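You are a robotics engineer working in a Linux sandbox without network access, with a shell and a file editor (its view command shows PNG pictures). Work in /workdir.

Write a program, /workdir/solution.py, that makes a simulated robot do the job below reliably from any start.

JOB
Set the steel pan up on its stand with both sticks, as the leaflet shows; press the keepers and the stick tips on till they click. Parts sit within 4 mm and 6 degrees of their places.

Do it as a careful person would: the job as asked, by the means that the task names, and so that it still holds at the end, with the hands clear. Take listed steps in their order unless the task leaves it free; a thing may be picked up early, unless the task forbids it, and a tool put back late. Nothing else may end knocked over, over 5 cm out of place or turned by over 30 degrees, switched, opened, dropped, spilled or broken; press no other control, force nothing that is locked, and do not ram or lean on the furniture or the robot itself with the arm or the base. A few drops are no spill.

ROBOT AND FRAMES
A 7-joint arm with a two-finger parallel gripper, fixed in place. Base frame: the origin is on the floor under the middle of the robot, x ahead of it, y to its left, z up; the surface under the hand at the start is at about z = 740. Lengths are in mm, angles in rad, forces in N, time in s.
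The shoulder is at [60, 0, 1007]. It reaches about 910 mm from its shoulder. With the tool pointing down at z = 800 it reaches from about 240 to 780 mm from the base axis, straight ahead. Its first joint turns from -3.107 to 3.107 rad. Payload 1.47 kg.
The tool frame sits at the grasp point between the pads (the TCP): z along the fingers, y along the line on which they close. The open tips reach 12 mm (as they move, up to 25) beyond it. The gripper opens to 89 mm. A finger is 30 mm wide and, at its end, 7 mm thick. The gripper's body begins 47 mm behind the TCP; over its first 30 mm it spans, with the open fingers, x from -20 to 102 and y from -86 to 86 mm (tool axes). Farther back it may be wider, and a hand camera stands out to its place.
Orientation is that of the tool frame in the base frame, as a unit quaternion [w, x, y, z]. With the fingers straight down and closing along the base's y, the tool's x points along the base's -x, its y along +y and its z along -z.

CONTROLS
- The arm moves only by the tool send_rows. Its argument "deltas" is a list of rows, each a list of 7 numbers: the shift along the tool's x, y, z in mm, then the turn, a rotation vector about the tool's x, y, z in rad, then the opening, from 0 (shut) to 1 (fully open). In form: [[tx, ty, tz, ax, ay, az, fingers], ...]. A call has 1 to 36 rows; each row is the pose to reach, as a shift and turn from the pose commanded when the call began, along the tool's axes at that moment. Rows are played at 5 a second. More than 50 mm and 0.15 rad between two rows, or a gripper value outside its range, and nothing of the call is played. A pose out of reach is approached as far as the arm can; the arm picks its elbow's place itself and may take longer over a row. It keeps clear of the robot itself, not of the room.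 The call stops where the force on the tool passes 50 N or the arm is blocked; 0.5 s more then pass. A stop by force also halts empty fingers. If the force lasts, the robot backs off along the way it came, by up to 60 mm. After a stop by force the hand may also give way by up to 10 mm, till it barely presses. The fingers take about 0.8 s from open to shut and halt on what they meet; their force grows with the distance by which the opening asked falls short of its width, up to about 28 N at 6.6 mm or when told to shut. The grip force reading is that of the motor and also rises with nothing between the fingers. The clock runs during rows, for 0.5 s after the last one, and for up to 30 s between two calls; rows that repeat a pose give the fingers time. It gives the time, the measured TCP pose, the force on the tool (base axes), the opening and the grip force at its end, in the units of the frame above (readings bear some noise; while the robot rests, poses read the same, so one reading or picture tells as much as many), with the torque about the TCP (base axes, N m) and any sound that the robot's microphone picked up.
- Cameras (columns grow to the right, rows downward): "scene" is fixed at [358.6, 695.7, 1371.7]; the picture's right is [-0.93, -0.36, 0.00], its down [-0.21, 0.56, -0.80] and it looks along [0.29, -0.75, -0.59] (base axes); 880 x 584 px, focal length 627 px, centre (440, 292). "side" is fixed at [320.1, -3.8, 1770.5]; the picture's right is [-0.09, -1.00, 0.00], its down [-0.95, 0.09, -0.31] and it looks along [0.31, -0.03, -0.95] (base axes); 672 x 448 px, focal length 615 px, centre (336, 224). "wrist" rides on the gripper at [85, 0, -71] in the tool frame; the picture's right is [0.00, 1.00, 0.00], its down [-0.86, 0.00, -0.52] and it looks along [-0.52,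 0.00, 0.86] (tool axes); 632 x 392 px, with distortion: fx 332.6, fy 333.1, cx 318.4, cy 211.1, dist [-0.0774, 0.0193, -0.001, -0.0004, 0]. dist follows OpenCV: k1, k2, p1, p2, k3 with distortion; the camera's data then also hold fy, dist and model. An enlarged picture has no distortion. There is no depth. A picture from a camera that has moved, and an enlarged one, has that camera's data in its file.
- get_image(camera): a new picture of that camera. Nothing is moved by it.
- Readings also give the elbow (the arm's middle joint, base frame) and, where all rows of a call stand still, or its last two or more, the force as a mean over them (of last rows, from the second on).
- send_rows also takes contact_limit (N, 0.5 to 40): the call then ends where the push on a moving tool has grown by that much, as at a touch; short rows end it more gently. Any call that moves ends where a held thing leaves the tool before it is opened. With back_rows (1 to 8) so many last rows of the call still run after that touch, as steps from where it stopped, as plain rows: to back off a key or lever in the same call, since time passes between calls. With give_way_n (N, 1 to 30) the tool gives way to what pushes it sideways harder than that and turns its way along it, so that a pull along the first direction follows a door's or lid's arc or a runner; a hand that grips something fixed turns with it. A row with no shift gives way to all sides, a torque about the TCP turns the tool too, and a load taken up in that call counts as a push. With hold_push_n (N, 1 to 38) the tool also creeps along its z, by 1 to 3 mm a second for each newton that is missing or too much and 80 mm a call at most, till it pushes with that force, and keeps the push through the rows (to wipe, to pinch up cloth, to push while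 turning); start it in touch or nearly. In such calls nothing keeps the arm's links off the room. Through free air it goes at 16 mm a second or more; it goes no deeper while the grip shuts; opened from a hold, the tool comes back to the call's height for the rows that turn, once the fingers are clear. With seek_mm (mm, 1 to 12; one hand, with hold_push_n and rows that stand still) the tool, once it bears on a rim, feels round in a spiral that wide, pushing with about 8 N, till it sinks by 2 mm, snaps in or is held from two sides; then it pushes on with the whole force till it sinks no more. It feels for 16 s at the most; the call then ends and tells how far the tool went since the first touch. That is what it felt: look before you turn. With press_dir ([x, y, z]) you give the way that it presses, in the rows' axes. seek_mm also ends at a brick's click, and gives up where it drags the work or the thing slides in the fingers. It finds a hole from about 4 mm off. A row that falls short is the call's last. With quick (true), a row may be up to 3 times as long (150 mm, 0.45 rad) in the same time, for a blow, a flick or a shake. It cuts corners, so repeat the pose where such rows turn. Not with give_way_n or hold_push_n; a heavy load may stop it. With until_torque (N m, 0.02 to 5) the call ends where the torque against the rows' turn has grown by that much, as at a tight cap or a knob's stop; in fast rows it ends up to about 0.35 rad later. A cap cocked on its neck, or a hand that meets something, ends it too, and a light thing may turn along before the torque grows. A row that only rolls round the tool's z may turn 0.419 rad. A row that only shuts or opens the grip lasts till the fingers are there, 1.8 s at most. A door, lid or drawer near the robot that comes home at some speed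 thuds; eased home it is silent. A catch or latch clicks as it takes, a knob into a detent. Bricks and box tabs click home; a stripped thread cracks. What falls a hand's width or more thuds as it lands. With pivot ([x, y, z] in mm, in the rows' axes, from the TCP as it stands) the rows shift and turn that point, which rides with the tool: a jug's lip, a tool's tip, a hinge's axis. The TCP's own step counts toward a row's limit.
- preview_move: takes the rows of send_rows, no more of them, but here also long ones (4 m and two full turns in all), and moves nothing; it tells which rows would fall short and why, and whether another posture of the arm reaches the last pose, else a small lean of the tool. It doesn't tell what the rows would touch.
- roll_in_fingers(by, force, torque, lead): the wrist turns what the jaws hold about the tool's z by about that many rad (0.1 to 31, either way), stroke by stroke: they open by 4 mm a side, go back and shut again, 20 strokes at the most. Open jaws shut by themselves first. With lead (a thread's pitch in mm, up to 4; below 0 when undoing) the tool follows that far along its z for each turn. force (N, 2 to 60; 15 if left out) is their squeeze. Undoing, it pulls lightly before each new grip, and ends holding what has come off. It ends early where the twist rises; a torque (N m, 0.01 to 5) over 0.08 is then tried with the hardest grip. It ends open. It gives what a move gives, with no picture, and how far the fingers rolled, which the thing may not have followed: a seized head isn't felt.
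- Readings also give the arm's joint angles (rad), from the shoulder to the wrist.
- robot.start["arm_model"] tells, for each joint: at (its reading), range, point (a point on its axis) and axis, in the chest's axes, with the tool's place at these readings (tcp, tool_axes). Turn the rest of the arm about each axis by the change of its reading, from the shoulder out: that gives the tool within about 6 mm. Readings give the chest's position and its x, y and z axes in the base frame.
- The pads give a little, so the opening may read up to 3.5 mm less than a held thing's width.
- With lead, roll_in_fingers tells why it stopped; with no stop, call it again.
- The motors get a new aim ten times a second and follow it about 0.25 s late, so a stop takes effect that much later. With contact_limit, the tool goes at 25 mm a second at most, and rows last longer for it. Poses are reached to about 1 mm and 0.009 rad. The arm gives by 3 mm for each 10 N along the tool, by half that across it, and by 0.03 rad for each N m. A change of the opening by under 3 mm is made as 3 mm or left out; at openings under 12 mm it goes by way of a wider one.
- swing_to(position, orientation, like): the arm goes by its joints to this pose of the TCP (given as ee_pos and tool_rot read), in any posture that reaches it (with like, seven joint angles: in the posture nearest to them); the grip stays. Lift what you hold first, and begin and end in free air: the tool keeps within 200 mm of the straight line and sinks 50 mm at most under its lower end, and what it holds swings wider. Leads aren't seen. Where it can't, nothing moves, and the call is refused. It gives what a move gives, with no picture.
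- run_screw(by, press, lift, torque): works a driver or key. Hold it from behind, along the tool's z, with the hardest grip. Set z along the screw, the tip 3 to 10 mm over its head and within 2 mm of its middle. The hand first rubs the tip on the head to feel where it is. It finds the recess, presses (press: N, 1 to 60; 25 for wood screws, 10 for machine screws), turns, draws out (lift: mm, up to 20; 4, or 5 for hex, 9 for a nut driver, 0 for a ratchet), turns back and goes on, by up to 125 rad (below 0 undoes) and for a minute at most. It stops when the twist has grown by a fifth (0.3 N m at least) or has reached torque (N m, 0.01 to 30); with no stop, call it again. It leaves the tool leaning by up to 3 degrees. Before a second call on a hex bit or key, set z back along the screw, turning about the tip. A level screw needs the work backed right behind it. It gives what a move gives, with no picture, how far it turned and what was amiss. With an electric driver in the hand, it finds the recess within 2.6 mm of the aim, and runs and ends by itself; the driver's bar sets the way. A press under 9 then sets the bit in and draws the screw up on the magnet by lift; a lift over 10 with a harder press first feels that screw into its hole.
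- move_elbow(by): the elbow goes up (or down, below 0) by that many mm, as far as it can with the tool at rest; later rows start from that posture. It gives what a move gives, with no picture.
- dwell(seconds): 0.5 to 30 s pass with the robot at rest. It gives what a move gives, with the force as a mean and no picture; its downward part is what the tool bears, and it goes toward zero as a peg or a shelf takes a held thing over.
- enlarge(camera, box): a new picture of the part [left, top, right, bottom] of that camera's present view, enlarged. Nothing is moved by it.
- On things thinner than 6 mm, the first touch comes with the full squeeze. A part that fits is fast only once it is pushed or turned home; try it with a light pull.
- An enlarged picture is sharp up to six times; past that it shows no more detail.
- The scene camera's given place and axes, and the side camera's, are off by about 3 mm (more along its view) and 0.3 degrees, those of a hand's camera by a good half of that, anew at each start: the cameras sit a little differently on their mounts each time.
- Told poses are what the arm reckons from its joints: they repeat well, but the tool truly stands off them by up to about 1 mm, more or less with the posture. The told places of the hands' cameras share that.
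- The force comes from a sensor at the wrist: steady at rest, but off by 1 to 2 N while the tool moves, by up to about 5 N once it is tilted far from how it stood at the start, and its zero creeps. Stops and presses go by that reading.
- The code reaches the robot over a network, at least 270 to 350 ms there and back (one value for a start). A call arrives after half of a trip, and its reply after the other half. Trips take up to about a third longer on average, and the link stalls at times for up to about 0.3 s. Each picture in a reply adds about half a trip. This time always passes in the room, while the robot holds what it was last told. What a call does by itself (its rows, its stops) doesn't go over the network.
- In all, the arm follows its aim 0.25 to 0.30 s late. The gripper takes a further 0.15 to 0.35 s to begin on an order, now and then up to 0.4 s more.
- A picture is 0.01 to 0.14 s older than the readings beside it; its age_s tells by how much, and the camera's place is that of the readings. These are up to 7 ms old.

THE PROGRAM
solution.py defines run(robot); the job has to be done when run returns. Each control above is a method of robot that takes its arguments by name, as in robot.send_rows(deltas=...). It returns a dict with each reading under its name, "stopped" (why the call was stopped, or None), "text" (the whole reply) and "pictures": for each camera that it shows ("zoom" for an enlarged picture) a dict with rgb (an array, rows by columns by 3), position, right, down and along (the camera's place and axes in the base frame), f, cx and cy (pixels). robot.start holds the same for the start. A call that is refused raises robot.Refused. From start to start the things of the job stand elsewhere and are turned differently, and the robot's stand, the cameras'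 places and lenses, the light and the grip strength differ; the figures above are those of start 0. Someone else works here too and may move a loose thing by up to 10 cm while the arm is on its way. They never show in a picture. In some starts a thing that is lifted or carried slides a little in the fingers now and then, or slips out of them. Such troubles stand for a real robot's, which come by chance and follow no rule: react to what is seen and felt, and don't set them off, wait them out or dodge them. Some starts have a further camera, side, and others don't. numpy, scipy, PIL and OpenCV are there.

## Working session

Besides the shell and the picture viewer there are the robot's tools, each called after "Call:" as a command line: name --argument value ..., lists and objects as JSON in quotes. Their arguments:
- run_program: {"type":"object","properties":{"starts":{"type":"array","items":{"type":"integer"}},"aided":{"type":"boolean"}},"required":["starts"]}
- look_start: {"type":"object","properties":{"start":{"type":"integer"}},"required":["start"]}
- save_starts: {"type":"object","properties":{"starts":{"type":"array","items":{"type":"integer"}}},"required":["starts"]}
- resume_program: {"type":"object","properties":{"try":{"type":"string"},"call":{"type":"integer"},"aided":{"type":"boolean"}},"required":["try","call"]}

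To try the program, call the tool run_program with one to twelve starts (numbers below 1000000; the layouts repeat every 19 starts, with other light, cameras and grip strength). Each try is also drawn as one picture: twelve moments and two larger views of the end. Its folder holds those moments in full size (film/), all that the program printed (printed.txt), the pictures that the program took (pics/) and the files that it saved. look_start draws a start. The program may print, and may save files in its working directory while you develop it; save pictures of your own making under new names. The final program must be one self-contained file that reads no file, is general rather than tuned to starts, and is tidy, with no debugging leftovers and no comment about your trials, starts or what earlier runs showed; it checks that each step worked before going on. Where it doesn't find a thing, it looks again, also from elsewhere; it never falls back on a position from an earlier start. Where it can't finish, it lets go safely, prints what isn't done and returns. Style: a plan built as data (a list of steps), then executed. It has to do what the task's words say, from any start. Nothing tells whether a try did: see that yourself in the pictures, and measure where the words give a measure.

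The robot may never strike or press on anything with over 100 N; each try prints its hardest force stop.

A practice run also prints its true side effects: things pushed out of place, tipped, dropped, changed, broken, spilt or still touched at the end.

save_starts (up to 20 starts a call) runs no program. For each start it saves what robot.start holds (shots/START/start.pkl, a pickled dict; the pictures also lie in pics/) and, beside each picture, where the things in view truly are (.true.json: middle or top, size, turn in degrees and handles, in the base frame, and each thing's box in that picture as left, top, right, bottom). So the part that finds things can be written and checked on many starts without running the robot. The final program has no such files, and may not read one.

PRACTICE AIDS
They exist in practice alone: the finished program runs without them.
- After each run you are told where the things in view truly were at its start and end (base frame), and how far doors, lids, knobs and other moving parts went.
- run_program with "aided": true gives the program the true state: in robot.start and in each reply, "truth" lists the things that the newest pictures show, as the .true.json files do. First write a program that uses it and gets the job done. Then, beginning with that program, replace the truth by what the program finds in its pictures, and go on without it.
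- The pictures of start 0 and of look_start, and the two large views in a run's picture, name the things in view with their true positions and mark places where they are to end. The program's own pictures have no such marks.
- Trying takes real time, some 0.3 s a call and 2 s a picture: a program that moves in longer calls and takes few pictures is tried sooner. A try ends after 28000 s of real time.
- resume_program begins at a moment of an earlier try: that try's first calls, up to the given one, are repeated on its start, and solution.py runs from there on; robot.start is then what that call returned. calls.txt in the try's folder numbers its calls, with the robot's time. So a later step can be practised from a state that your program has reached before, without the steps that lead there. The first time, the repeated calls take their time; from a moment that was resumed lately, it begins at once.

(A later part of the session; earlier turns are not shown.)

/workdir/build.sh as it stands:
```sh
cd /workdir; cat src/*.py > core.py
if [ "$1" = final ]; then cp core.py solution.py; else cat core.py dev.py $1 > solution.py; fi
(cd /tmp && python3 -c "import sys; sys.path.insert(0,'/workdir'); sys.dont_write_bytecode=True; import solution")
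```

```bash
cd /workdir && cat src/60_paths.py src/65_moves.py
```

```text
# ---------------------------------------------------------------- keeping clear and within reach

def wrist_of(T):
    """Where the forearm ends for this pose of the tool."""
    axis = T[:3, 2]
    point = T[:3, 3] - 247 * axis
    out = point - SHOULDER - (point - SHOULDER) @ axis * axis
    return point - 76 * out / np.linalg.norm(out)


def wrist_joints(T):
    """About how the wrist's joints stand with the elbow up: the forearm's twist, the bend and the hand's roll."""
    axis, wrist = T[:3, 2], wrist_of(T) - SHOULDER
    for _ in range(2):
        length, outward = np.linalg.norm(wrist), unit(wrist * [1, 1, 0])
        pitch = np.arcsin(wrist[2] / length) - np.arccos(min(1, (length ** 2 + 34700) / (702 * length))) - 0.223
        forearm = np.cos(pitch) * outward + np.sin(pitch) * UP
        out = unit(forearm - forearm @ axis * axis)
        wrist = T[:3, 3] - 247 * axis - 76 * out - SHOULDER
    under = np.sin(pitch) * outward - np.cos(pitch) * UP
    return (np.arccos(np.clip(unit(axis - forearm @ axis * forearm) @ under, -1, 1)),
            np.arccos(np.clip(forearm @ axis, -1, 1)), np.arccos(np.clip(out @ T[:3, 0], -1, 1)))


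def cramp(T):
    """How much a pose strains the wrist's joints; from 1 on it is too much."""
    forearm, bend, roll = wrist_joints(T)
    return max(0, (forearm - 1.4) / 0.6, (0.25 - bend) / 0.25, (roll - 2.4) / 0.4) + roll / 50


def overreach(T):
    """By how much a pose is too far from the robot, or too near to it."""
    arm = wrist_of(T) - SHOULDER
    inward = max(0.0, -unit(arm[:2]) @ T[:2, 2])
    return max(0.0, np.linalg.norm(arm) + 40 * inward - 643, 280 - np.linalg.norm(T[:2, 3]))


def bearing(T):
    return np.arctan2(*(wrist_of(T) - SHOULDER)[1::-1])


def pulled_in(T, by):
    return shift(-by * np.cos(bearing(T)), -by * np.sin(bearing(T))) @ T


def turned(T, like, pivot):
    """The pose T, turned about a point in the tool's frame till it is oriented like another."""
    return shift(*apply(T, pivot) - apply(like, pivot)) @ like


def unwound(A, B, pivot):
    """Poses from A to B along which the pivot goes straight and the hand rolls the way that its last joint can."""
    head, goal = [bearing(T) + wrap(np.arctan2(T[0, 1], -T[1, 1]) - bearing(T)) for T in (A, B)]
    return [turned(shift(*apply(B, pivot) * s - apply(A, pivot) * s) @ A,
                   turn(z=head + (goal - head) * s) @ between(turn(z=-head) @ A, turn(z=-goal) @ B, s), pivot)
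            for s in np.linspace(0, 1, 2 + int(2 * abs(goal - head)))[1:]]


def ways(A, B, pivot):
    """Ways from A to B: out towards the robot, across on a slope or at some height, and in again."""
    low, top = sorted((A[2, 3], B[2, 3]))
    for pulls in ((0, 0), (70, 0), (0, 70), (70, 70), (140, 0), (0, 140), (140, 70), (140, 140), (210, 0), (210, 70)):
        first, last = [pulled_in(T, by) for T, by in zip((A, B), pulls)]
        for first in (first, turned(first, B, pivot)) if pulls[0] else (first,):
            yield [A, *unwound(A, first, pivot), *unwound(first, last, pivot), B]
            for height in (low, *(top + np.array([0, 20, 45, 70, 100, 135, 175, 220]))):
                over = [shift(z=height - T[2, 3]) @ T for T in (first, last)]
                out, back = [max(pair, key=lambda T: T[2, 3]) for pair in zip((first, last), over)]
                yield [A, *unwound(A, out, pivot), over[0], *unwound(*over, pivot), back, B]


class Room:
    """Tells how clear of the things around it the hand is, with a load (shape, pose in the tool) if it has one."""

    def __init__(self, points, table, opening, load=None):
        self.points, self.table = points, table
        boxes = [(s.at, s) for s in (*fingers(opening).solids, *knuckles(opening), *HAND_BODY)]
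        boxes += [(load[1] @ s.at, s) for s in load[0].solids] if load else []
        self.frames = np.array([inv(T @ shift(*(s.low + s.high) / 2)) for T, s in boxes])
        self.halves = np.array([(s.high - s.low) / 2 for _, s in boxes])
        self.pivot = apply(load[1], load[0].middle) if load else np.zeros(3)
        self.tips = fingers(opening).points
        self.bulk = np.concatenate([s.points for s in (*knuckles(opening), *HAND_BODY)]
                                   + ([apply(load[1], load[0].points)] if load else []))
        corners = np.concatenate([apply(T @ inv(s.at), s.points) for T, s in boxes])
        self.low, self.high = corners.min(0) - 30, corners.max(0) + 30

    def gap(self, T):
        """The least distance to anything, up to 30 mm; below 0 where they would meet."""
        local = apply(inv(T), self.points)
        local = local[((local > self.low) & (local < self.high)).all(1)]
        beyond = np.abs(self.frames[:, :3, :3] @ local.T + self.frames[:, :3, 3:]) - self.halves[..., None]
        gaps = np.linalg.norm(np.maximum(beyond, 0), axis=1) + np.minimum(beyond.max(1), 0)
        wrist = wrist_of(T)
        forearm = SHOULDER + 120 * UP - wrist
        high = self.points[self.points[:, 2] > wrist[2] - 130] - wrist
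        along = np.clip(high @ forearm / (forearm @ forearm), 0, 1)
        return min(gaps.min(initial=30), np.linalg.norm(high - along[:, None] * forearm, axis=1).min(initial=82) - 52,
                   apply(T, self.bulk)[:, 2].min() - self.table)

    def strain(self, T):
        """How bad a pose is to work in; infinite if it can't be used."""
        if T[2, 2] > -0.45 or abs(T[2, 1]) > 0.65 or apply(T, self.tips)[:, 2].min() < self.table - 1.5:
            return np.inf
        over, joints = overreach(T), cramp(T)
        gap = self.gap(T) if over < 6 and joints < 1 else -np.inf
        if gap < -1.5:
            return np.inf
        return 0.2 * max(0, 14 - gap) ** 2 + 100 * (gap < 0.5) + 25 * over + 100 * joints + 100 * abs(T[2, 1])

    def route(self, A, B, clearance=None):
        """The best way from A to B that keeps clear; given a map of clearance, it keeps low over the open table."""
        def price(way):
            points = np.array([apply(T, self.pivot) for T in way])
            along, toll = np.linspace(points[:-1], points[1:], 12), np.zeros((12, len(way) - 1))
            if clearance is not None:
                toll += 0.015 * (along[..., 2] - points[:, 2].min())
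                toll += np.maximum(60 - clearance[cells_of(along)], 0) ** 2 / 900
            return np.linalg.norm(np.diff(points, axis=0), axis=1) @ (1 + toll.mean(0))

        ends = [(T[:3, 3], self.gap(T) - 1.5, overreach(T) + 1) for T in (A, B)]
        best, chosen = 8000.0, None
        for way in sorted(ways(A, B, self.pivot), key=price):
            cost = price(way)
            for T in divide(way, 18, 0.15) if cost < best else ():
                wanted = min(25, *[gap + 0.15 * np.linalg.norm(T[:3, 3] - at) for at, gap, _ in ends])
                gap = self.gap(T)
                cost += 0.3 * max(0, wanted - gap) ** 2 + 8000 * (gap < min(wanted, 3))
                cost += 300 * max(0, overreach(T) - max(over for _, _, over in ends)) + 1000 * max(0, cramp(T) - 1)
                if cost >= best:
                    break
            if cost < best:
                best, chosen = cost, way
        if chosen is None:
            raise Trouble("there is no clear way")
        return [T for before, T in zip(chosen, chosen[1:]) if not np.allclose(before, T)] or [B]


# ---------------------------------------------------------------- choosing how to take a part

LIFT, HOVER = 30.0, 10.0


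@dataclass(eq=False)
class Move:
    """The next move of a part: to its seat, or else to a rest from which it can be taken better."""
    cost: float
    part: Thing
    grip: Grip
    opening: float               # of the fingers on their way to it
    start_turn: np.ndarray       # the part's own turns that suit the grip at the two ends
    end_turn: np.ndarray
    rest: np.ndarray = None


class Planner:
    """Finds the move that leaves the hand most room; a failed grip is the less likely to be chosen again."""

    def __init__(self, scene):
        self.scene = scene
        self.tried = []
        self.blanks = 0              # how often it has found no move at all

    def strains(self, kind, poses, slack, rise, skip):
        """For a part at each pose and each grip: the least strain over the part's turns, and the turn that gives it."""
        points = self.scene.obstacles(*skip)
        rooms = {width: Room(points, self.scene.table, width + slack) for width in {grip.width for grip in kind.grips}}
        table = np.full((len(poses), len(kind.grips), len(kind.turns)), np.inf)
        for p, g, t in np.ndindex(table.shape):
            tool, room = poses[p] @ kind.turns[t] @ kind.grips[g].pose, rooms[kind.grips[g].width]
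            table[p, g, t] = room.strain(tool)
            if np.isfinite(table[p, g, t]):
                table[p, g, t] += room.strain(shift(z=rise + kind.sag) @ tool) + max(0, 5 - room.gap(tool @ shift(z=-30))) ** 2
        return table.min(2), table.argmin(2)

    def rests(self, part):
        """Poses in which a part could be laid on the bare table: a few roomy spots for each way and direction."""
        kind, clearance, spots = part.kind, self.scene.clearance(self.scene.obstacles(part)), GRID[::6, ::6].reshape(-1, 2)
        remote = np.abs(np.linalg.norm(spots, axis=1) - 520) / 6 + np.linalg.norm(spots - part.middle[:2], axis=1) / 20
        for rest, angle in product(kind.rests, range(0, 360, 30)):
            if angle and abs(rest[2, 2]) > 0.5 and len(kind.turns) > 2:
                continue
            pose = turn(z=angle * DEG) @ kind.resting(rest)
            room = clearance[cells_of(spots[:, None] + apply(pose, kind.shape.skin[0][::3])[:, :2])].min(1)
            cost = np.where(room > 20, remote - np.minimum(room, 70), np.inf)
            for _ in range(3):
                if np.isfinite(cost.min()):
                    spot = spots[cost.argmin()]
                    yield shift(*spot, self.scene.table + 1) @ pose
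                    cost[np.linalg.norm(spots - spot, axis=1) < 130] = np.inf

    def takes(self, part):
        """For each grip: what it costs to take the part by it, the part's turn for that, and the opening."""
        kind, options = part.kind, []
        for slack, cost in ((18, 0), (9, 30)):
            strains, turns = self.strains(kind, [part.pose], slack, LIFT, [part])
            options.append([(strain + cost + grip.cost + 60 * self.tried[:-1].count(grip), kind.turns[turn_index], grip.width + slack)
                            for strain, turn_index, grip in zip(strains[0], turns[0], kind.grips)])
        return [min(both, key=lambda option: option[0]) for both in zip(*options)]

    def next_move(self, part, home, depth, skip):
        """The best move for a part that is to end at home; skip are things that the hand may come close to there."""
        kind, takes = part.kind, self.takes(part)
        here = np.array([take[0] for take in takes])
        (there,), (end_turns,) = self.strains(kind, [home], 8, depth + HOVER, [part, *skip])
        g = np.argmin(here + there)
        if here[g] + there[g] < 520:
            return Move(here[g] + there[g], part, kind.grips[g], takes[g][2], takes[g][1], kind.turns[end_turns[g]])
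        rests = list(self.rests(part))
        if rests:
            costs, turns = self.strains(kind, rests, 18, LIFT, [part])
            taking = costs + [grip.cost for grip in kind.grips]
            onward = (taking + there).min(1)
            onward = np.minimum(onward, (taking + (costs + onward[:, None]).min(0)).min(1) + 200)
            onward += [np.linalg.norm(rest[:3, 3] - part.middle) / 10 for rest in rests]
            total = here + costs + onward[:, None] + 200
            r, h = np.unravel_index(total.argmin(), total.shape)
            if total[r, h] < here[g] + there[g]:
                return Move(total[r, h], part, kind.grips[h], takes[h][2], takes[h][1], kind.turns[turns[r, h]], rests[r])
        return Move(here[g] + there[g], part, kind.grips[g], takes[g][2], takes[g][1], kind.turns[end_turns[g]])
```

```bash
cd /workdir && cat src/70_job.py; cat dev.py; cat inj.sh summ.sh rec.sh
```

```text
# ---------------------------------------------------------------- the job

@dataclass(eq=False)
class Step:
    """One part to be let down into, over or onto its place."""
    name: str
    kind: Kind
    seat: np.ndarray             # where it ends, on the plinth
    depth: float                 # how far it goes in
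    hosts: tuple = ()            # the seats of the parts whose tops it goes on
    slack: float = 4.0           # how far short of its seat it may be let go
    clicks: bool = False
    from_front: float = 0.0      # how far it is slid in level, between its hosts


SIDES = ("right", "left")
PLAN = [
    *[Step(f"{side} fork post", POST_KIND, T, 32) for side, T in zip(SIDES, SOCKETS)],
    Step("brace", BRACE_KIND, shift(z=52), 134, tuple(SOCKETS)),
    Step("pan", PAN_KIND, shift(z=20 + SLOT_FLOOR + 3.5 - PIN_HEIGHT), 26, tuple(SOCKETS), slack=12, from_front=135),
    *[Step(f"{side} keeper", KEEPER_KIND, T @ shift(z=POST_HEIGHT - 11.5), 11.5, (T,), slack=5, clicks=True)
      for side, T in zip(SIDES, SOCKETS)],
    *[Step(f"{side} stick", STICK_KIND, T, 30) for side, T in zip(SIDES, HOLDERS)],
    *[Step(f"{side} stick tip", TIP_KIND, T @ shift(z=STICK_HEIGHT - 16.3), 16.3, (T,), slack=7.5, clicks=True)
      for side, T in zip(SIDES, HOLDERS)],
]
ATTEMPTS = 14
SURVEY = [shift(570, y, 1080) @ hand(0, 28 * DEG) for y in (-280, 0, 280)]
SECOND_SURVEY = [shift(x, y, 1050) @ hand(np.arctan2(y, x), tilt * DEG)
                 for x, y, tilt in ((380, 330, 20), (640, 200, 35), (400, 0, 20), (640, -200, 35), (380, -330, 20))]
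PARK = pulled_in(SURVEY[1], 80)
NUDGES = [(0, 0), (0, 0), (2, 0), (-2, 0), (0, 2), (0, -2)]
PLINTH_SPREAD = (1.5, 1.5, 0.5, 0.002, 0.002, 0.008)


class DeadEnd(Trouble):
    """A trouble that trying again won't mend."""


class Worker:
    def __init__(self, robot):
        self.arm = Arm(robot)
        self.scene = Scene(self.arm)
        self.stale = True        # whether the table has to be looked over before the next move
        self.move = None         # the move under way, while its part is in the hand
        self.grasp = None        # the part's pose in the tool frame when it was taken or last slid
        self.hold = None         # the same as last seen
        self.origin = None       # where it was taken from

    # ---- moving

    def room(self, opening, *skip):
        part = self.move and self.move.part
        return Room(self.scene.obstacles(part, *skip), self.scene.table, opening, part and (part.kind.shape, self.hold))

    def holding(self):
        return self.arm.width > (self.arm.opening + 0.6 if self.move.part.kind.soft else self.move.grip.width * 0.6)

    def mind_part(self):
        if self.move and not self.holding():
            part, self.move = self.move.part, None
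            self.scene.things.remove(part)
            raise Trouble(f"the {part.kind.name} has left the fingers")

    def go(self, *poses, **options):
        stopped = self.arm.move(*poses, **options)
        self.mind_part()
        if stopped:
            raise Trouble(stopped)

    def unwind(self, room):
        """Bring the arm back to its usual posture, high over the table."""
        arm = self.arm
        if arm.move(*room.route(arm.aim, PARK)):
            arm.move(shift(z=max(0, PARK[2, 3] - arm.aim[2, 3])) @ arm.aim)
        if arm.pose[2, 3] > PARK[2, 3] - 80:
            arm.swing(PARK)

    def travel(self, goal, opening=None):
        room = self.room(max(self.arm.width, opening or 0))
        if abs(self.arm.joints[2]) > 1.2 and not self.move:
            self.unwind(room)
        self.arm.opening = self.arm.opening if opening is None else opening
        self.go(*room.route(self.arm.aim, goal, self.scene.clearance(room.points) if self.move else None), step=25 if self.move else 40)

    # ---- looking

    def begin(self):
        arm, scene = self.arm, self.scene
        arm.swing(pulled_in(SURVEY[0 if arm.pose[1, 3] < 0 else -1], 80))
        views = [scene.look()]
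        arm.grip(25)
        scene.calibrate([*views, scene.look()])

    def look_around(self, kind):
        """Survey the table, and again from other places unless the things of this kind all stand ready."""
        scene, views = self.scene, []
        for poses in (SURVEY, SECOND_SURVEY):
            for pose in poses if poses[0][1, 3] * self.arm.aim[1, 3] > 0 else poses[::-1]:
                self.travel(pose, FULL_OPENING)
                views.append(scene.look())
            if not scene.find_plinth(views):
                continue
            scene.survey(views)
            for other in filter(scene.missing, COUNTS):
                for centre in patches(scene, other, views):
                    if scene.missing(other) and self.inspect(other, centre):
                        scene.map_clutter(views)
            in_order = not scene.missing(kind) and all(part.pose[2, 2] > 0.9 for part in scene.loose(kind))
            if in_order or poses is SECOND_SURVEY and scene.loose(kind):
                self.stale = False
                return
        raise DeadEnd(f"the {kind.name} or the plinth is nowhere to be seen")

    def inspect(self, kind, centre):
        """Look at a place closely from several sides, and add the thing of this kind that lies there, if any."""
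        scene, room, options, views = self.scene, self.room(FULL_OPENING), [], []
        across = np.cross(unit(centre * [1, 1, 0]), UP)
        around = centre + 8 * np.array(list(product((-1, 0, 1), (-1, 0, 1), (0, 1))))
        for head, tilt, distance in product(range(0, 360, 30), (0, 20, 40), 0.65 * kind.shape.size + np.array([135, 190, 260])):
            tool = turn(*across * tilt * DEG) @ hand(head * DEG)
            along = (tool @ scene.mount)[:3, 2]
            tool = shift(*centre - distance * along) @ tool @ shift(*-scene.mount[:3, 3])
            if along[2] < -0.6 and room.gap(tool) > 15:
                options.append((room.strain(tool) + distance / 4 + 300 * scene.hidden(around, tool @ scene.mount), along, tool))
        for _ in range(4):
            costs = [cost + sum(200 * np.exp(-8 * np.sum((along - view.pose[:3, 2]) ** 2)) for view in views)
                     for cost, along, _ in options]
            if np.isfinite(min(costs, default=np.inf)):
                self.travel(options[np.argmin(costs)][2], FULL_OPENING)
                views.append(scene.look())
        thing = views and identify(scene, kind, centre, views)
        if thing:
            scene.things.append(thing)
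        return thing

    def hosts(self, step):
        return [t for seat in step.hosts for t in self.scene.mounted() if np.allclose(t.seat, seat)]

    def sight_part(self, view):
        """Find how the part sits in the fingers: it may have slid down, and then hang askew from its very top."""
        scene, part, pads = self.scene, self.move.part, view.tool @ shift(z=15)
        swing = np.clip(part.kind.shape.size / 4000, 0.015, 0.04)
        held = (1, 0.6, 1, 0.012, swing, 0.012)
        part.pose = view.tool @ self.grasp
        _, support, merit = scene.fit(part, [view], held, 8, pads)
        guesses = [(slide, 0, (0.6, 0.6, 5, 0.012, 1.5 * swing, 0.012)) for slide in np.arange(4, part.kind.sag + 1, 10)]
        guesses += [(part.kind.sag - 6, skew, (2, 2, 5, 0.06, 0.08, 0.03)) for skew in (-0.25, -0.1, 0.1, 0.25) if support < 0.6]
        best, slid = 5 + 1.2 * max(merit, 0), None
        level = shift(*pads[:3, 3]) @ turn(z=np.arctan2(-pads[0, 1], pads[1, 1]))
        for slide, skew, spread in guesses:
            part.pose = level @ turn(x=skew) @ shift(z=-slide) @ inv(level) @ view.tool @ self.grasp
            pose, support, merit = scene.fit(part, [view], spread, 20, level)
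            if merit > best and support > 0.7:
                best, slid = merit, inv(view.tool) @ pose
        self.grasp = self.grasp if slid is None else slid
        part.pose = view.tool @ self.grasp
        scene.locate(part, [view], held, 8, pads)
        self.hold = inv(view.tool) @ part.pose

    def sight_plinth(self, view):
        """Bring the plinth's pose up to date; false only if it ought to show well in this view and doesn't."""
        scene, plinth = self.scene, self.scene.plinth
        return (view.inside(view.project(apply(plinth.pose, PLINTH.skin[0]))).mean() < 0.2
                or scene.locate(plinth, [view], PLINTH_SPREAD, 5) or scene.fit(plinth, [view], PLINTH_SPREAD, 5)[2] > -12)

    def sight_place(self, step, view):
        """Find the part's poses at the mouth of its place and at home."""
        scene, drifts = self.scene, []
        if not self.sight_plinth(view):
            raise Trouble("the plinth is not where it was")
        for host in self.hosts(step):
            host.pose = scene.seated(host, host.seat)
            scene.locate(host, [view], (0.4, 0.4, 0.5, 0.01, 0.01, 0.015), 4)
            top = [0, 0, host.kind.shape.size]
            drifts.append(apply(inv(scene.plinth.pose) @ host.pose, top) - apply(host.seat, top))
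        drift = np.mean(drifts, 0) if drifts else np.zeros(3)
        skew = (drifts[0][1] - drifts[-1][1]) / 224 if drifts else 0.0
        mouth = scene.plinth.pose @ shift(*drift[:2], step.depth) @ step.seat @ turn(z=skew)
        return mouth, scene.plinth.pose @ step.seat

    def sits(self, step, part):
        """Whether a part is in its place, as far as is known; one that clicks home may still stand proud."""
        miss = untwist(inv(self.scene.seated(part, step.seat)) @ part.pose)
        return (np.linalg.norm(miss[:2]) < 5 and abs(miss[2]) < (step.slack if step.clicks else 4)
                and np.linalg.norm(miss[3:5]) < (15 if step.clicks else 6) * DEG)

    def check(self, step, part):
        """Make sure that the part sits in its place, looking again from elsewhere if need be; returns the part."""
        scene = self.scene
        for back in (0, 50):
            if back:
                self.arm.move(pulled_in(shift(z=back) @ self.arm.aim, 25))
            view = scene.look()
            self.sight_plinth(view)
            part.pose = scene.seated(part, step.seat)
            if scene.locate(part, [view], (2, 2, 3, 0.012, 0.012, 0.02), 9) and self.sits(step, part):
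                return part
        scene.things.remove(part)
        part = self.inspect(step.kind, part.middle)
        if not part or not self.sits(step, part):
            raise Trouble(f"the {step.name} doesn't sit in its place")
        return part

    # ---- handling

    def pick(self, move):
        arm, part, grip = self.arm, move.part, move.grip
        part.pose = part.pose @ move.start_turn
        near = 48 if part.racked or part.kind is PAN_KIND else 28
        above = part.pose @ grip.pose @ shift(z=-near - 45)
        self.travel(pulled_in(above, 2 * overreach(above)), move.opening)
        for back, reach in ((near, 8), (0, 4)):
            spread, frame = (STANDING_LOOSE, None) if part.racked else (LYING_FLAT, shift(*part.middle))
            if not self.scene.locate(part, [self.scene.look()], spread, reach, frame):
                self.scene.things.remove(part)
                raise Trouble(f"the {part.kind.name} is not where it was")
            if back:
                self.go(part.pose @ grip.pose @ shift(z=-back), step=15)
        tool = part.pose @ grip.pose
        if arm.move(tool @ shift(z=2 - near), tool, step=3, contact_limit=4):
            if np.linalg.norm((arm.pose - tool)[:3, 3]) > 4:
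                raise Trouble(f"the fingers don't get to the {part.kind.name}")
            arm.move(shift(z=1) @ arm.aim)
        arm.grip(grip.width - 2.5 if part.kind.soft else 0)
        for _ in range(4):
            if part.kind.soft and not arm.opening + 0.6 < arm.width < grip.width + 1:
                arm.grip(arm.opening)
        self.move, self.origin = move, part.pose
        self.grasp = self.hold = inv(grip.pose)
        if not self.holding() or arm.width > grip.width + 2:
            self.move = None
            raise Trouble(f"the fingers closed to {arm.width} mm on the {part.kind.name}")
        self.lift()

    def lift(self):
        self.go(shift(z=LIFT + self.move.part.kind.sag) @ self.arm.aim, step=6)

    def line_up(self, step):
        """Bring the part over its place, looking at both; returns the tool's poses at the mouth and at home."""
        for _ in range(5):
            view = self.scene.look()
            self.sight_part(view)
            mouth, home = [T @ self.move.end_turn @ inv(self.hold) for T in self.sight_place(step, view)]
            goal, points = shift(z=HOVER) @ mouth, apply(self.hold, step.kind.shape.points)
            if (np.abs(apply(goal, points) - apply(self.arm.aim, points)).max(0) < [1, 1, 3]).all():
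                break
            if self.room(self.arm.width).gap(goal) < -6:
                raise Trouble(f"the {step.kind.name} sits too crooked in the fingers")
            self.go(shift(z=max(0, goal[2, 3] - self.arm.aim[2, 3])) @ self.arm.aim, goal, step=3)
        return mouth, home

    def lower(self, mouth, home, limit):
        """Let the part down till it bears on something; returns how far short of home that is."""
        inside = between(mouth, home, 6 / (mouth[2, 3] - home[2, 3]))
        rows = divide([self.arm.aim, shift(z=HOVER - 2) @ mouth, inside], 1.7)
        rows += divide([inside, shift(z=4) @ home], 40) + divide([shift(z=4) @ home, shift(z=-4 - limit) @ home], 1.5)
        self.arm.play(rows, contact_limit=limit)
        self.mind_part()
        return self.arm.pose[2, 3] - home[2, 3]

    def push_on(self, home):
        """Grip a soft part hard now that it has met its place, and push it on; returns whether it went."""
        arm, touch, gentle = self.arm, self.arm.pose[2, 3], self.arm.opening
        arm.grip(0)
        arm.move(pulled_in(shift(z=-16) @ home, 2.5), step=2, contact_limit=15)
        self.mind_part()
        if arm.clicked or arm.pose[2, 3] < max(touch - 3.5, (home @ self.hold @ self.move.grip.pose)[2, 3] + 5):
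            return True
        self.go(shift(z=touch + 1 - arm.aim[2, 3]) @ arm.aim)
        arm.grip(gentle)
        return False

    def insert(self, step):
        for front in (step.from_front, 0) if step.from_front else (0,):
            over = self.scene.plinth.pose @ shift(0, -front, step.depth + HOVER + step.kind.sag)
            self.travel(over @ step.seat @ self.move.end_turn @ inv(self.hold))
        self.arm.clicked = False
        for number, nudge in enumerate(NUDGES):
            mouth, home = [shift(*nudge) @ T for T in self.line_up(step)]
            short = self.lower(mouth, home, 4 if step.kind.soft else 14 if number else 8)
            if short < step.depth + 3 and self.push_on(home) if step.kind.soft else short < step.slack:
                return
            self.go(shift(z=HOVER) @ mouth, step=4)
            self.grasp = inv(self.move.grip.pose)
        raise Trouble(f"the {step.name} doesn't go in")

    def set_down(self, pose):
        """Let the part down till it stands at this pose, on the table or in the rack."""
        self.travel(shift(z=LIFT + self.move.part.kind.sag) @ pose @ inv(self.hold))
        for nudge in NUDGES:
            self.sight_part(self.scene.look())
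            home = shift(*nudge) @ pose @ inv(self.hold)
            self.go(shift(z=LIFT) @ home, step=4)
            self.arm.move(shift(z=-10) @ home, step=2, contact_limit=4)
            if self.arm.pose[2, 3] < home[2, 3] + 8 or nudge is NUDGES[-1]:
                return
            self.go(shift(z=LIFT) @ home, step=4)

    def let_go(self):
        """Open the fingers a little and draw them back."""
        arm = self.arm
        if self.move:
            self.move.part.pose, self.move = arm.pose @ self.hold, None
        arm.grip(min(FULL_OPENING, arm.width + 8))
        arm.move(arm.aim @ shift(z=-60), step=8, contact_limit=8)

    def press(self, step, part):
        """Push the part home with the shut fingertips, harder each time till it clicks."""
        arm, room = self.arm, self.room(0, part)
        top = apply(part.pose, [0, 0, part.kind.shape.points[:, 2].max() + tip_depth(0)])
        touch = min((shift(*top) @ hand(a * DEG) for a in range(0, 360, 15)), key=room.strain)
        self.travel(shift(z=15) @ touch, 0)
        for force in (20, 40, 40):
            # the arm gives outward under the push, so the push slants inward
            arm.move(shift(z=3) @ touch, pulled_in(shift(z=-force - 8) @ touch, 0.12 * (force + 8)),
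                     step=2, contact_limit=force)
            self.go(shift(z=6) @ touch, step=4)
            if arm.clicked:
                break
        self.go(shift(z=60) @ touch, step=10)
        if not arm.clicked:
            raise Trouble(f"the {step.name} doesn't click")

    # ---- the steps

    def choose(self, step, planner):
        """The best next move of any part that would do; one that has fallen over comes first."""
        scene = self.scene
        home, skip = scene.plinth.pose @ step.seat, self.hosts(step) if step.from_front else []
        moves = [planner.next_move(part, home, step.depth, skip) for part in scene.loose(step.kind)]
        move = min(moves, key=lambda m: m.cost + np.linalg.norm(m.part.middle - home[:3, 3]) / 20 + 1000 * m.part.pose[2, 2])
        if not np.isfinite(move.cost):
            scene.things.remove(move.part)
            planner.blanks += 1
            raise (Trouble if planner.blanks < 3 else DeadEnd)(f"the {step.kind.name} can't be taken where it lies")
        planner.tried.append(move.grip)
        return move

    def perform(self, step, planner):
        """Bring a step on by one move; returns whether it is done."""
        scene = self.scene
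        if self.stale or not scene.loose(step.kind):
            self.look_around(step.kind)
        part = next((part for part in scene.loose(step.kind) if self.sits(step, part)), None)
        if not part:
            move = self.choose(step, planner)
            self.pick(move)
            if move.rest is not None:
                self.set_down(move.rest @ move.end_turn)
                self.let_go()
                scene.things.remove(move.part)
                self.stale = not self.inspect(step.kind, move.part.middle)
                return False
            self.insert(step)
            self.let_go()
            part = self.check(step, move.part)
        if step.clicks and not self.arm.clicked:
            self.press(step, part)
            part = self.check(step, part)
        part.seat = step.seat
        return True

    def recover(self):
        """Get the hand free after a trouble."""
        self.stale = True
        if self.move:
            try:
                self.lift()
                self.set_down(self.origin)
            except Trouble as trouble:
                print(f"Putting it back: {trouble}")
        self.let_go()

    def achieve(self, step):
        planner = Planner(self.scene)
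        for _ in range(ATTEMPTS):
            try:
                if self.perform(step, planner):
                    return True
            except Trouble as trouble:
                print(f"{step.name}: {trouble}")
                if isinstance(trouble, DeadEnd):
                    return False
                self.recover()
        return False

    def park(self):
        try:
            self.travel(PARK, FULL_OPENING)
        except Trouble as trouble:
            print(f"The hand stays where it is: {trouble}")


def run(robot):
    worker = Worker(robot)
    worker.begin()
    left = list(PLAN)
    while left and worker.achieve(left[0]):
        left.pop(0)
    worker.park()
    print("Not done: " + ", ".join(step.name for step in left) if left else "Done.")


# ======== development hooks (not part of the final program)
import pickle, time, os
np.set_printoptions(precision=2, suppress=True, linewidth=220)
_L = open('log.txt', 'w')
def log(*a): print(*a, file=_L, flush=True)
_S = dict(n=0, calls=0, pic=None, w=None)
def _wrap(cls, name, fn):
    old = getattr(cls, name); setattr(cls, name, lambda *a, **k: fn(old, *a, **k))
def _note(old, s, r):
    old(s, r); o = r['stopped']
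    known = ('time_s', 'ee_pos', 'tool_rot', 'contact_force', 'wrist_torque', 'gripper_width', 'grip_force', 'joint angles', 'elbow', 'chest', 'mean force', 'stopped in', 'joints allow')
    extra = [l for l in r['text'].split('\n') if l and not l.startswith(known)]
    log('  mv %.0fs' % r['time_s'], r['ee_pos'], 'F', r['contact_force'], 'M', r['wrist_torque'], 'w', r['gripper_width'], r['grip_force'], 'j', s.joints[[0, 2, 4, 5, 6]].round(1), (o or '').replace("the force on the tool changed by as much as was asked; the commanded pose now lies on the row's line, as far along as the tool got", 'touch')[:200], extra or '')
    _S['t'] = r['time_s']
_wrap(Arm, 'note', _note)
def _look(old, s):
    v = old(s); _S['n'] += 1; v.n = _S['n']; return v
_wrap(Scene, 'look', _look)
def _overlay(view, things):
    im = np.clip(view.rgb[..., ::-1] * 1.3, 0, 255).astype(np.uint8)
    im = getattr(view, 'im', cv2.resize(im, None, fx=2, fy=2, interpolation=cv2.INTER_CUBIC)); view.im = im
    for shape, T, others in things:
        t = Trace(view, shape, T, 1, others)
        for p, a, w, pk, pl in zip(t.at, t.across, t.weight, t.peaks, t.places):
            d = np.array([-a[1], a[0]]) * w * 2.5; ok = (pk * (abs(pl) < 1.5)).max() > 0.3
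            P = lambda q: tuple(int(v) for v in np.rint(((q + .5) * 2 - .5) * 16))
            cv2.line(im, P(p - d), P(p + d), (0, 255, 0) if ok else (255, 0, 255), 1, cv2.LINE_AA, 4)
    cv2.putText(im, str(view.n), (8, 30), 0, 1, (255, 255, 255), 2)
    cv2.imwrite('o%03d.jpg' % view.n, im, [1, 80])
def _fit(old, s, thing, views, *a, **k):
    p, sup, merit = old(s, thing, views, *a, **k); d = untwist(inv(thing.pose) @ p); _S['fit'] = (d, sup); _S['col'] = -1
    if _S.get('ident'): _S['hyp'].append((p, sup, merit)); return p, sup, merit
    for v in views: _overlay(v, [(thing.kind.shape, inv(v.pose) @ p, [(o.kind.shape, inv(v.pose) @ o.pose) for o in s.things if o is not thing])])
    return p, sup, merit
_wrap(Scene, 'fit', _fit)
def _shows(old, *a, **k): _S['col'] = r = old(*a, **k); return r
_wrap(Scene, 'shows', _shows)
def _locate(old, s, thing, views, *a, **k):
    r = old(s, thing, views, *a, **k); d, sup = _S['fit']
    if len(views) < 3: log('  see', [v.n for v in views], thing.kind.name, 'OK' if r else 'NO', d[:3].round(1), (d[3:] / DEG).round(1), 'sup %.2f col %.2f' % (sup, _S['col']), 'at', thing.pose[:3, 3].round(1))
    return r
_wrap(Scene, 'locate', _locate)
def _say(name):
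    def f(old, s, *a, **k):
        log(name.upper(), *[getattr(x, 'name', '') for x in a], 'cpu %.0f' % time.process_time())
        try: return old(s, *a, **k)
        except Trouble as t: log('  TROUBLE in', name, t); raise
    return f
for _n in ('perform', 'pick', 'insert', 'recover', 'press', 'check', 'look_around', 'set_down', 'inspect'):
    if hasattr(Worker, _n): _wrap(Worker, _n, _say(_n))
def _tool(T): return '%s tilt %.0f cam %+.1f j %s over %.0f' % (T[:3, 3].round(), np.arccos(-T[2, 2].clip(-1, 1)) / DEG, T[2, 0], np.round(wrist_joints(T), 1), overreach(T))
def _choose(old, s, step, pl):
    m = old(s, step, pl); T = m.part.pose @ m.start_turn @ m.grip.pose
    E = (s.scene.plinth.pose @ step.seat if m.rest is None else m.rest) @ m.end_turn @ m.grip.pose
    log('  chose grip', step.kind.grips.index(m.grip), 'cost %.0f' % m.cost, _tool(T), '-> seat' if m.rest is None else '-> REST up %s' % m.rest[2, :3].round(), _tool(E)); return m
_wrap(Worker, 'choose', _choose)
def _route(old, s, A, B, *a):
    r = old(s, A, B, *a); log('  route', [T[:3, 3].round().astype(int).tolist() for T in r], 'gap %.0f' % min(s.gap(T) for T in divide([A, *r], 18))); return r
_wrap(Room, 'route', _route)

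_KINDS = {k.name: k for k in (PLINTH_KIND, RACK_KIND, POST_KIND, BRACE_KIND, PAN_KIND, KEEPER_KIND, STICK_KIND, TIP_KIND)}
class _P(pickle.Pickler):
    def persistent_id(s, o):
        if isinstance(o, Kind): return o.name
        if o is Thing: return 'Thing'
        if o is Move: return 'Move'
        if isinstance(o, Grip): return next((k.name, k.grips.index(o)) for k in _KINDS.values() if o in k.grips)
        if o is _S['w'].arm.robot: return 'robot'
def _dump(w, tag):
    _S['w'] = w; n = _S['calls']
    with open('state%03d.pkl' % n, 'wb') as f: _P(f).dump(dict(w.__dict__, arm=None, scene=None, _scene=dict(w.scene.__dict__, arm=None), _opening=w.arm.opening))
    log('STATE', n, tag)
def _load(robot, data):
    import io
    class U(pickle.Unpickler):
        def persistent_load(s, k): return robot if k == 'robot' else _KINDS[k[0]].grips[k[1]] if isinstance(k, tuple) else _KINDS.get(k) or globals()[k]
        def find_class(s, m, n): return globals()[n] if n in ('Thing', 'Move') else super().find_class(m, n)
    d = U(io.BytesIO(data)).load(); w = Worker(robot)
    w.scene.__dict__.update(d.pop('_scene'), arm=w.arm); w.arm.opening = d.pop('_opening'); w.__dict__.update(d, arm=w.arm, scene=w.scene)
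    return w
class _Count:
    def __init__(s, r): s.r = r
    def __getattr__(s, n):
        a = getattr(s.r, n)
        if n in ('start', 'Refused') or not callable(a): return a
        def f(*x, **k): _S['calls'] += 1; return a(*x, **k)
        return f
_wrap(Arm, '__init__', lambda old, s, r: old(s, _Count(r)))
def _dumper(name):
    def f(old, s, *a, **k):
        try: _dump(s, name)
        except Exception as e: log('no dump', e)
        return old(s, *a, **k)
    return f
for _n in ('perform', 'insert', 'recover'):
    if hasattr(Worker, _n): _wrap(Worker, _n, _dumper(_n))

def _play(old, s, poses, **k):
    r = old(s, poses, **k)
    if not r: log('  err', untwist(inv(shift(*poses[-1][:3, 3])) @ s.pose @ inv(shift(*-poses[-1][:3, 3]) @ poses[-1]))[:3].round(1), (untwist(inv(poses[-1]) @ s.pose)[3:] / DEG).round(2))
    return r
_wrap(Arm, 'play', _play)
def _lower(old, s, *a):
    r = old(s, *a); log('  SHORT %.1f' % r); return r
_wrap(Worker, 'lower', _lower)
def _push(old, s, home):
    r = old(s, home); log('  PUSHED', r, '%.1f' % (s.arm.pose - home)[2, 3]); return r
_wrap(Worker, 'push_on', _push)
def _pack(scene, views): return dict(things=[(t.kind.name, t.pose, t.seat) for t in scene.things], table=scene.table, ground=np.packbits(scene.ground),
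    views=[dict(v.__dict__, rgb=cv2.imencode('.png', v.rgb.astype(np.uint8))[1], covers=None, im=None, labels=None) for v in views])
_identify, _patches = identify, patches
def identify(scene, kind, centre, views):
    pickle.dump(dict(_pack(scene, views), kind=kind.name, centre=centre), open('ident%03d.pkl' % views[0].n, 'wb'))
    _S['ident'], _S['hyp'] = True, []; t0 = time.process_time()
    t = _identify(scene, kind, centre, views); _S['ident'] = False
    log('  IDENT', [v.n for v in views], kind.name, 'near', centre.round(), '->', t and (t.middle.round(1), 'up', t.pose[2, :3].round(2), 'z axis', t.pose[:3, 2].round(2)), '%.1fs' % (time.process_time() - t0),
        ' '.join('%.2f/%.0f' % h[1:] for h in _S['hyp'][1::2]))
    if t:
        for v in views: _overlay(v, [(kind.shape, inv(v.pose) @ t.pose, [(o.kind.shape, inv(v.pose) @ o.pose) for o in scene.things])])
    return t
def patches(scene, kind, views):
    pickle.dump(dict(_pack(scene, views), kind=kind.name), open('patch%03d_%s.pkl' % (views[-1].n, kind.name[-3:]), 'wb'))
    r = list(_patches(scene, kind, views)); log('  PATCHES', kind.name, [c.round().tolist() for c in r]); return r
def _sits(old, s, step, part):
    r = old(s, step, part); m = untwist(inv(s.scene.seated(part, step.seat)) @ part.pose)
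    if np.linalg.norm(m[:3]) < 30: log('  SITS', step.name, r, m[:3].round(1), (m[3:] / DEG).round(1))
    return r
_wrap(Worker, 'sits', _sits)

def _sight(old, s, view):
    _S['ident'], _S['hyp'] = True, []; g = s.grasp
    old(s, view); _S['ident'] = False; p = s.move.part
    log('  HELD', view.n, p.kind.name, ' '.join('%.2f/%.0f' % h[1:] for h in _S['hyp'][:4]), 'SLID %s' % untwist(s.grasp @ inv(g)).round(2) if g is not s.grasp else '')
    _overlay(view, [(p.kind.shape, inv(view.pose) @ p.pose, [])])
_wrap(Worker, 'sight_part', _sight)
sed "s/@WANT@/$1/" /workdir/inject.py > /tmp/inj.py; bash /workdir/build.sh /tmp/inj.py
#!/bin/bash
# summ.sh NNN : compact digest of the logs of one run_program call
for d in $(ls -d /workdir/runs/$1_start* | sort -t t -k3 -n); do
  echo "== ${d##*/} short:$(grep SHORT $d/log.txt | awk '{printf " %.0f",$2}') snaps $(grep -c 'heard.*snap' $d/log.txt) maxF $(grep -o 'F \[[^]]*\]' $d/log.txt | tr -d 'F[],' | awk '{f=sqrt($1*$1+$2*$2+$3*$3); if(f>m)m=f} END{printf "%.0f",m}')"
  grep -E " NO |heard|stopped|reach|TROUBLE in (pick|insert|check|press|look|put|recover)" $d/log.txt | grep -v -E "sup 0.00|touch|snap" | sed -E 's/ M \[[^]]*\]//' | cut -c1-${2:-170} | head -${3:-8}
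done
#!/bin/bash
# rec.sh RUN : what happened around each trouble
grep -E "DROPPED|SLID|IDENT|TRUTH|PATCHES|TROUBLE in perform|REST|chose grip .* cost ([1-9][0-9][0-9]|inf)|SITS.*False|SHORT [1-9][0-9]" /workdir/runs/$1/log.txt | grep -v -E "PATCHES.*\[\]$" | sed -E 's/ M \[[^]]*\]//; s/ +/ /g; s/array//g; s/\.0([],])/\1/g; s/\.([] ])/\1/g' | cut -c1-${2:-200}
```

```bash
cd /workdir && bash build.sh && cp -r src /tmp/src_043 && for s in 1000 1001 1002 1003 1004 1005 1006 1007 1008 1009; do echo -n "$((s%19)) "; done
```

```text
12 13 14 15 16 17 18 0 1 2 
```

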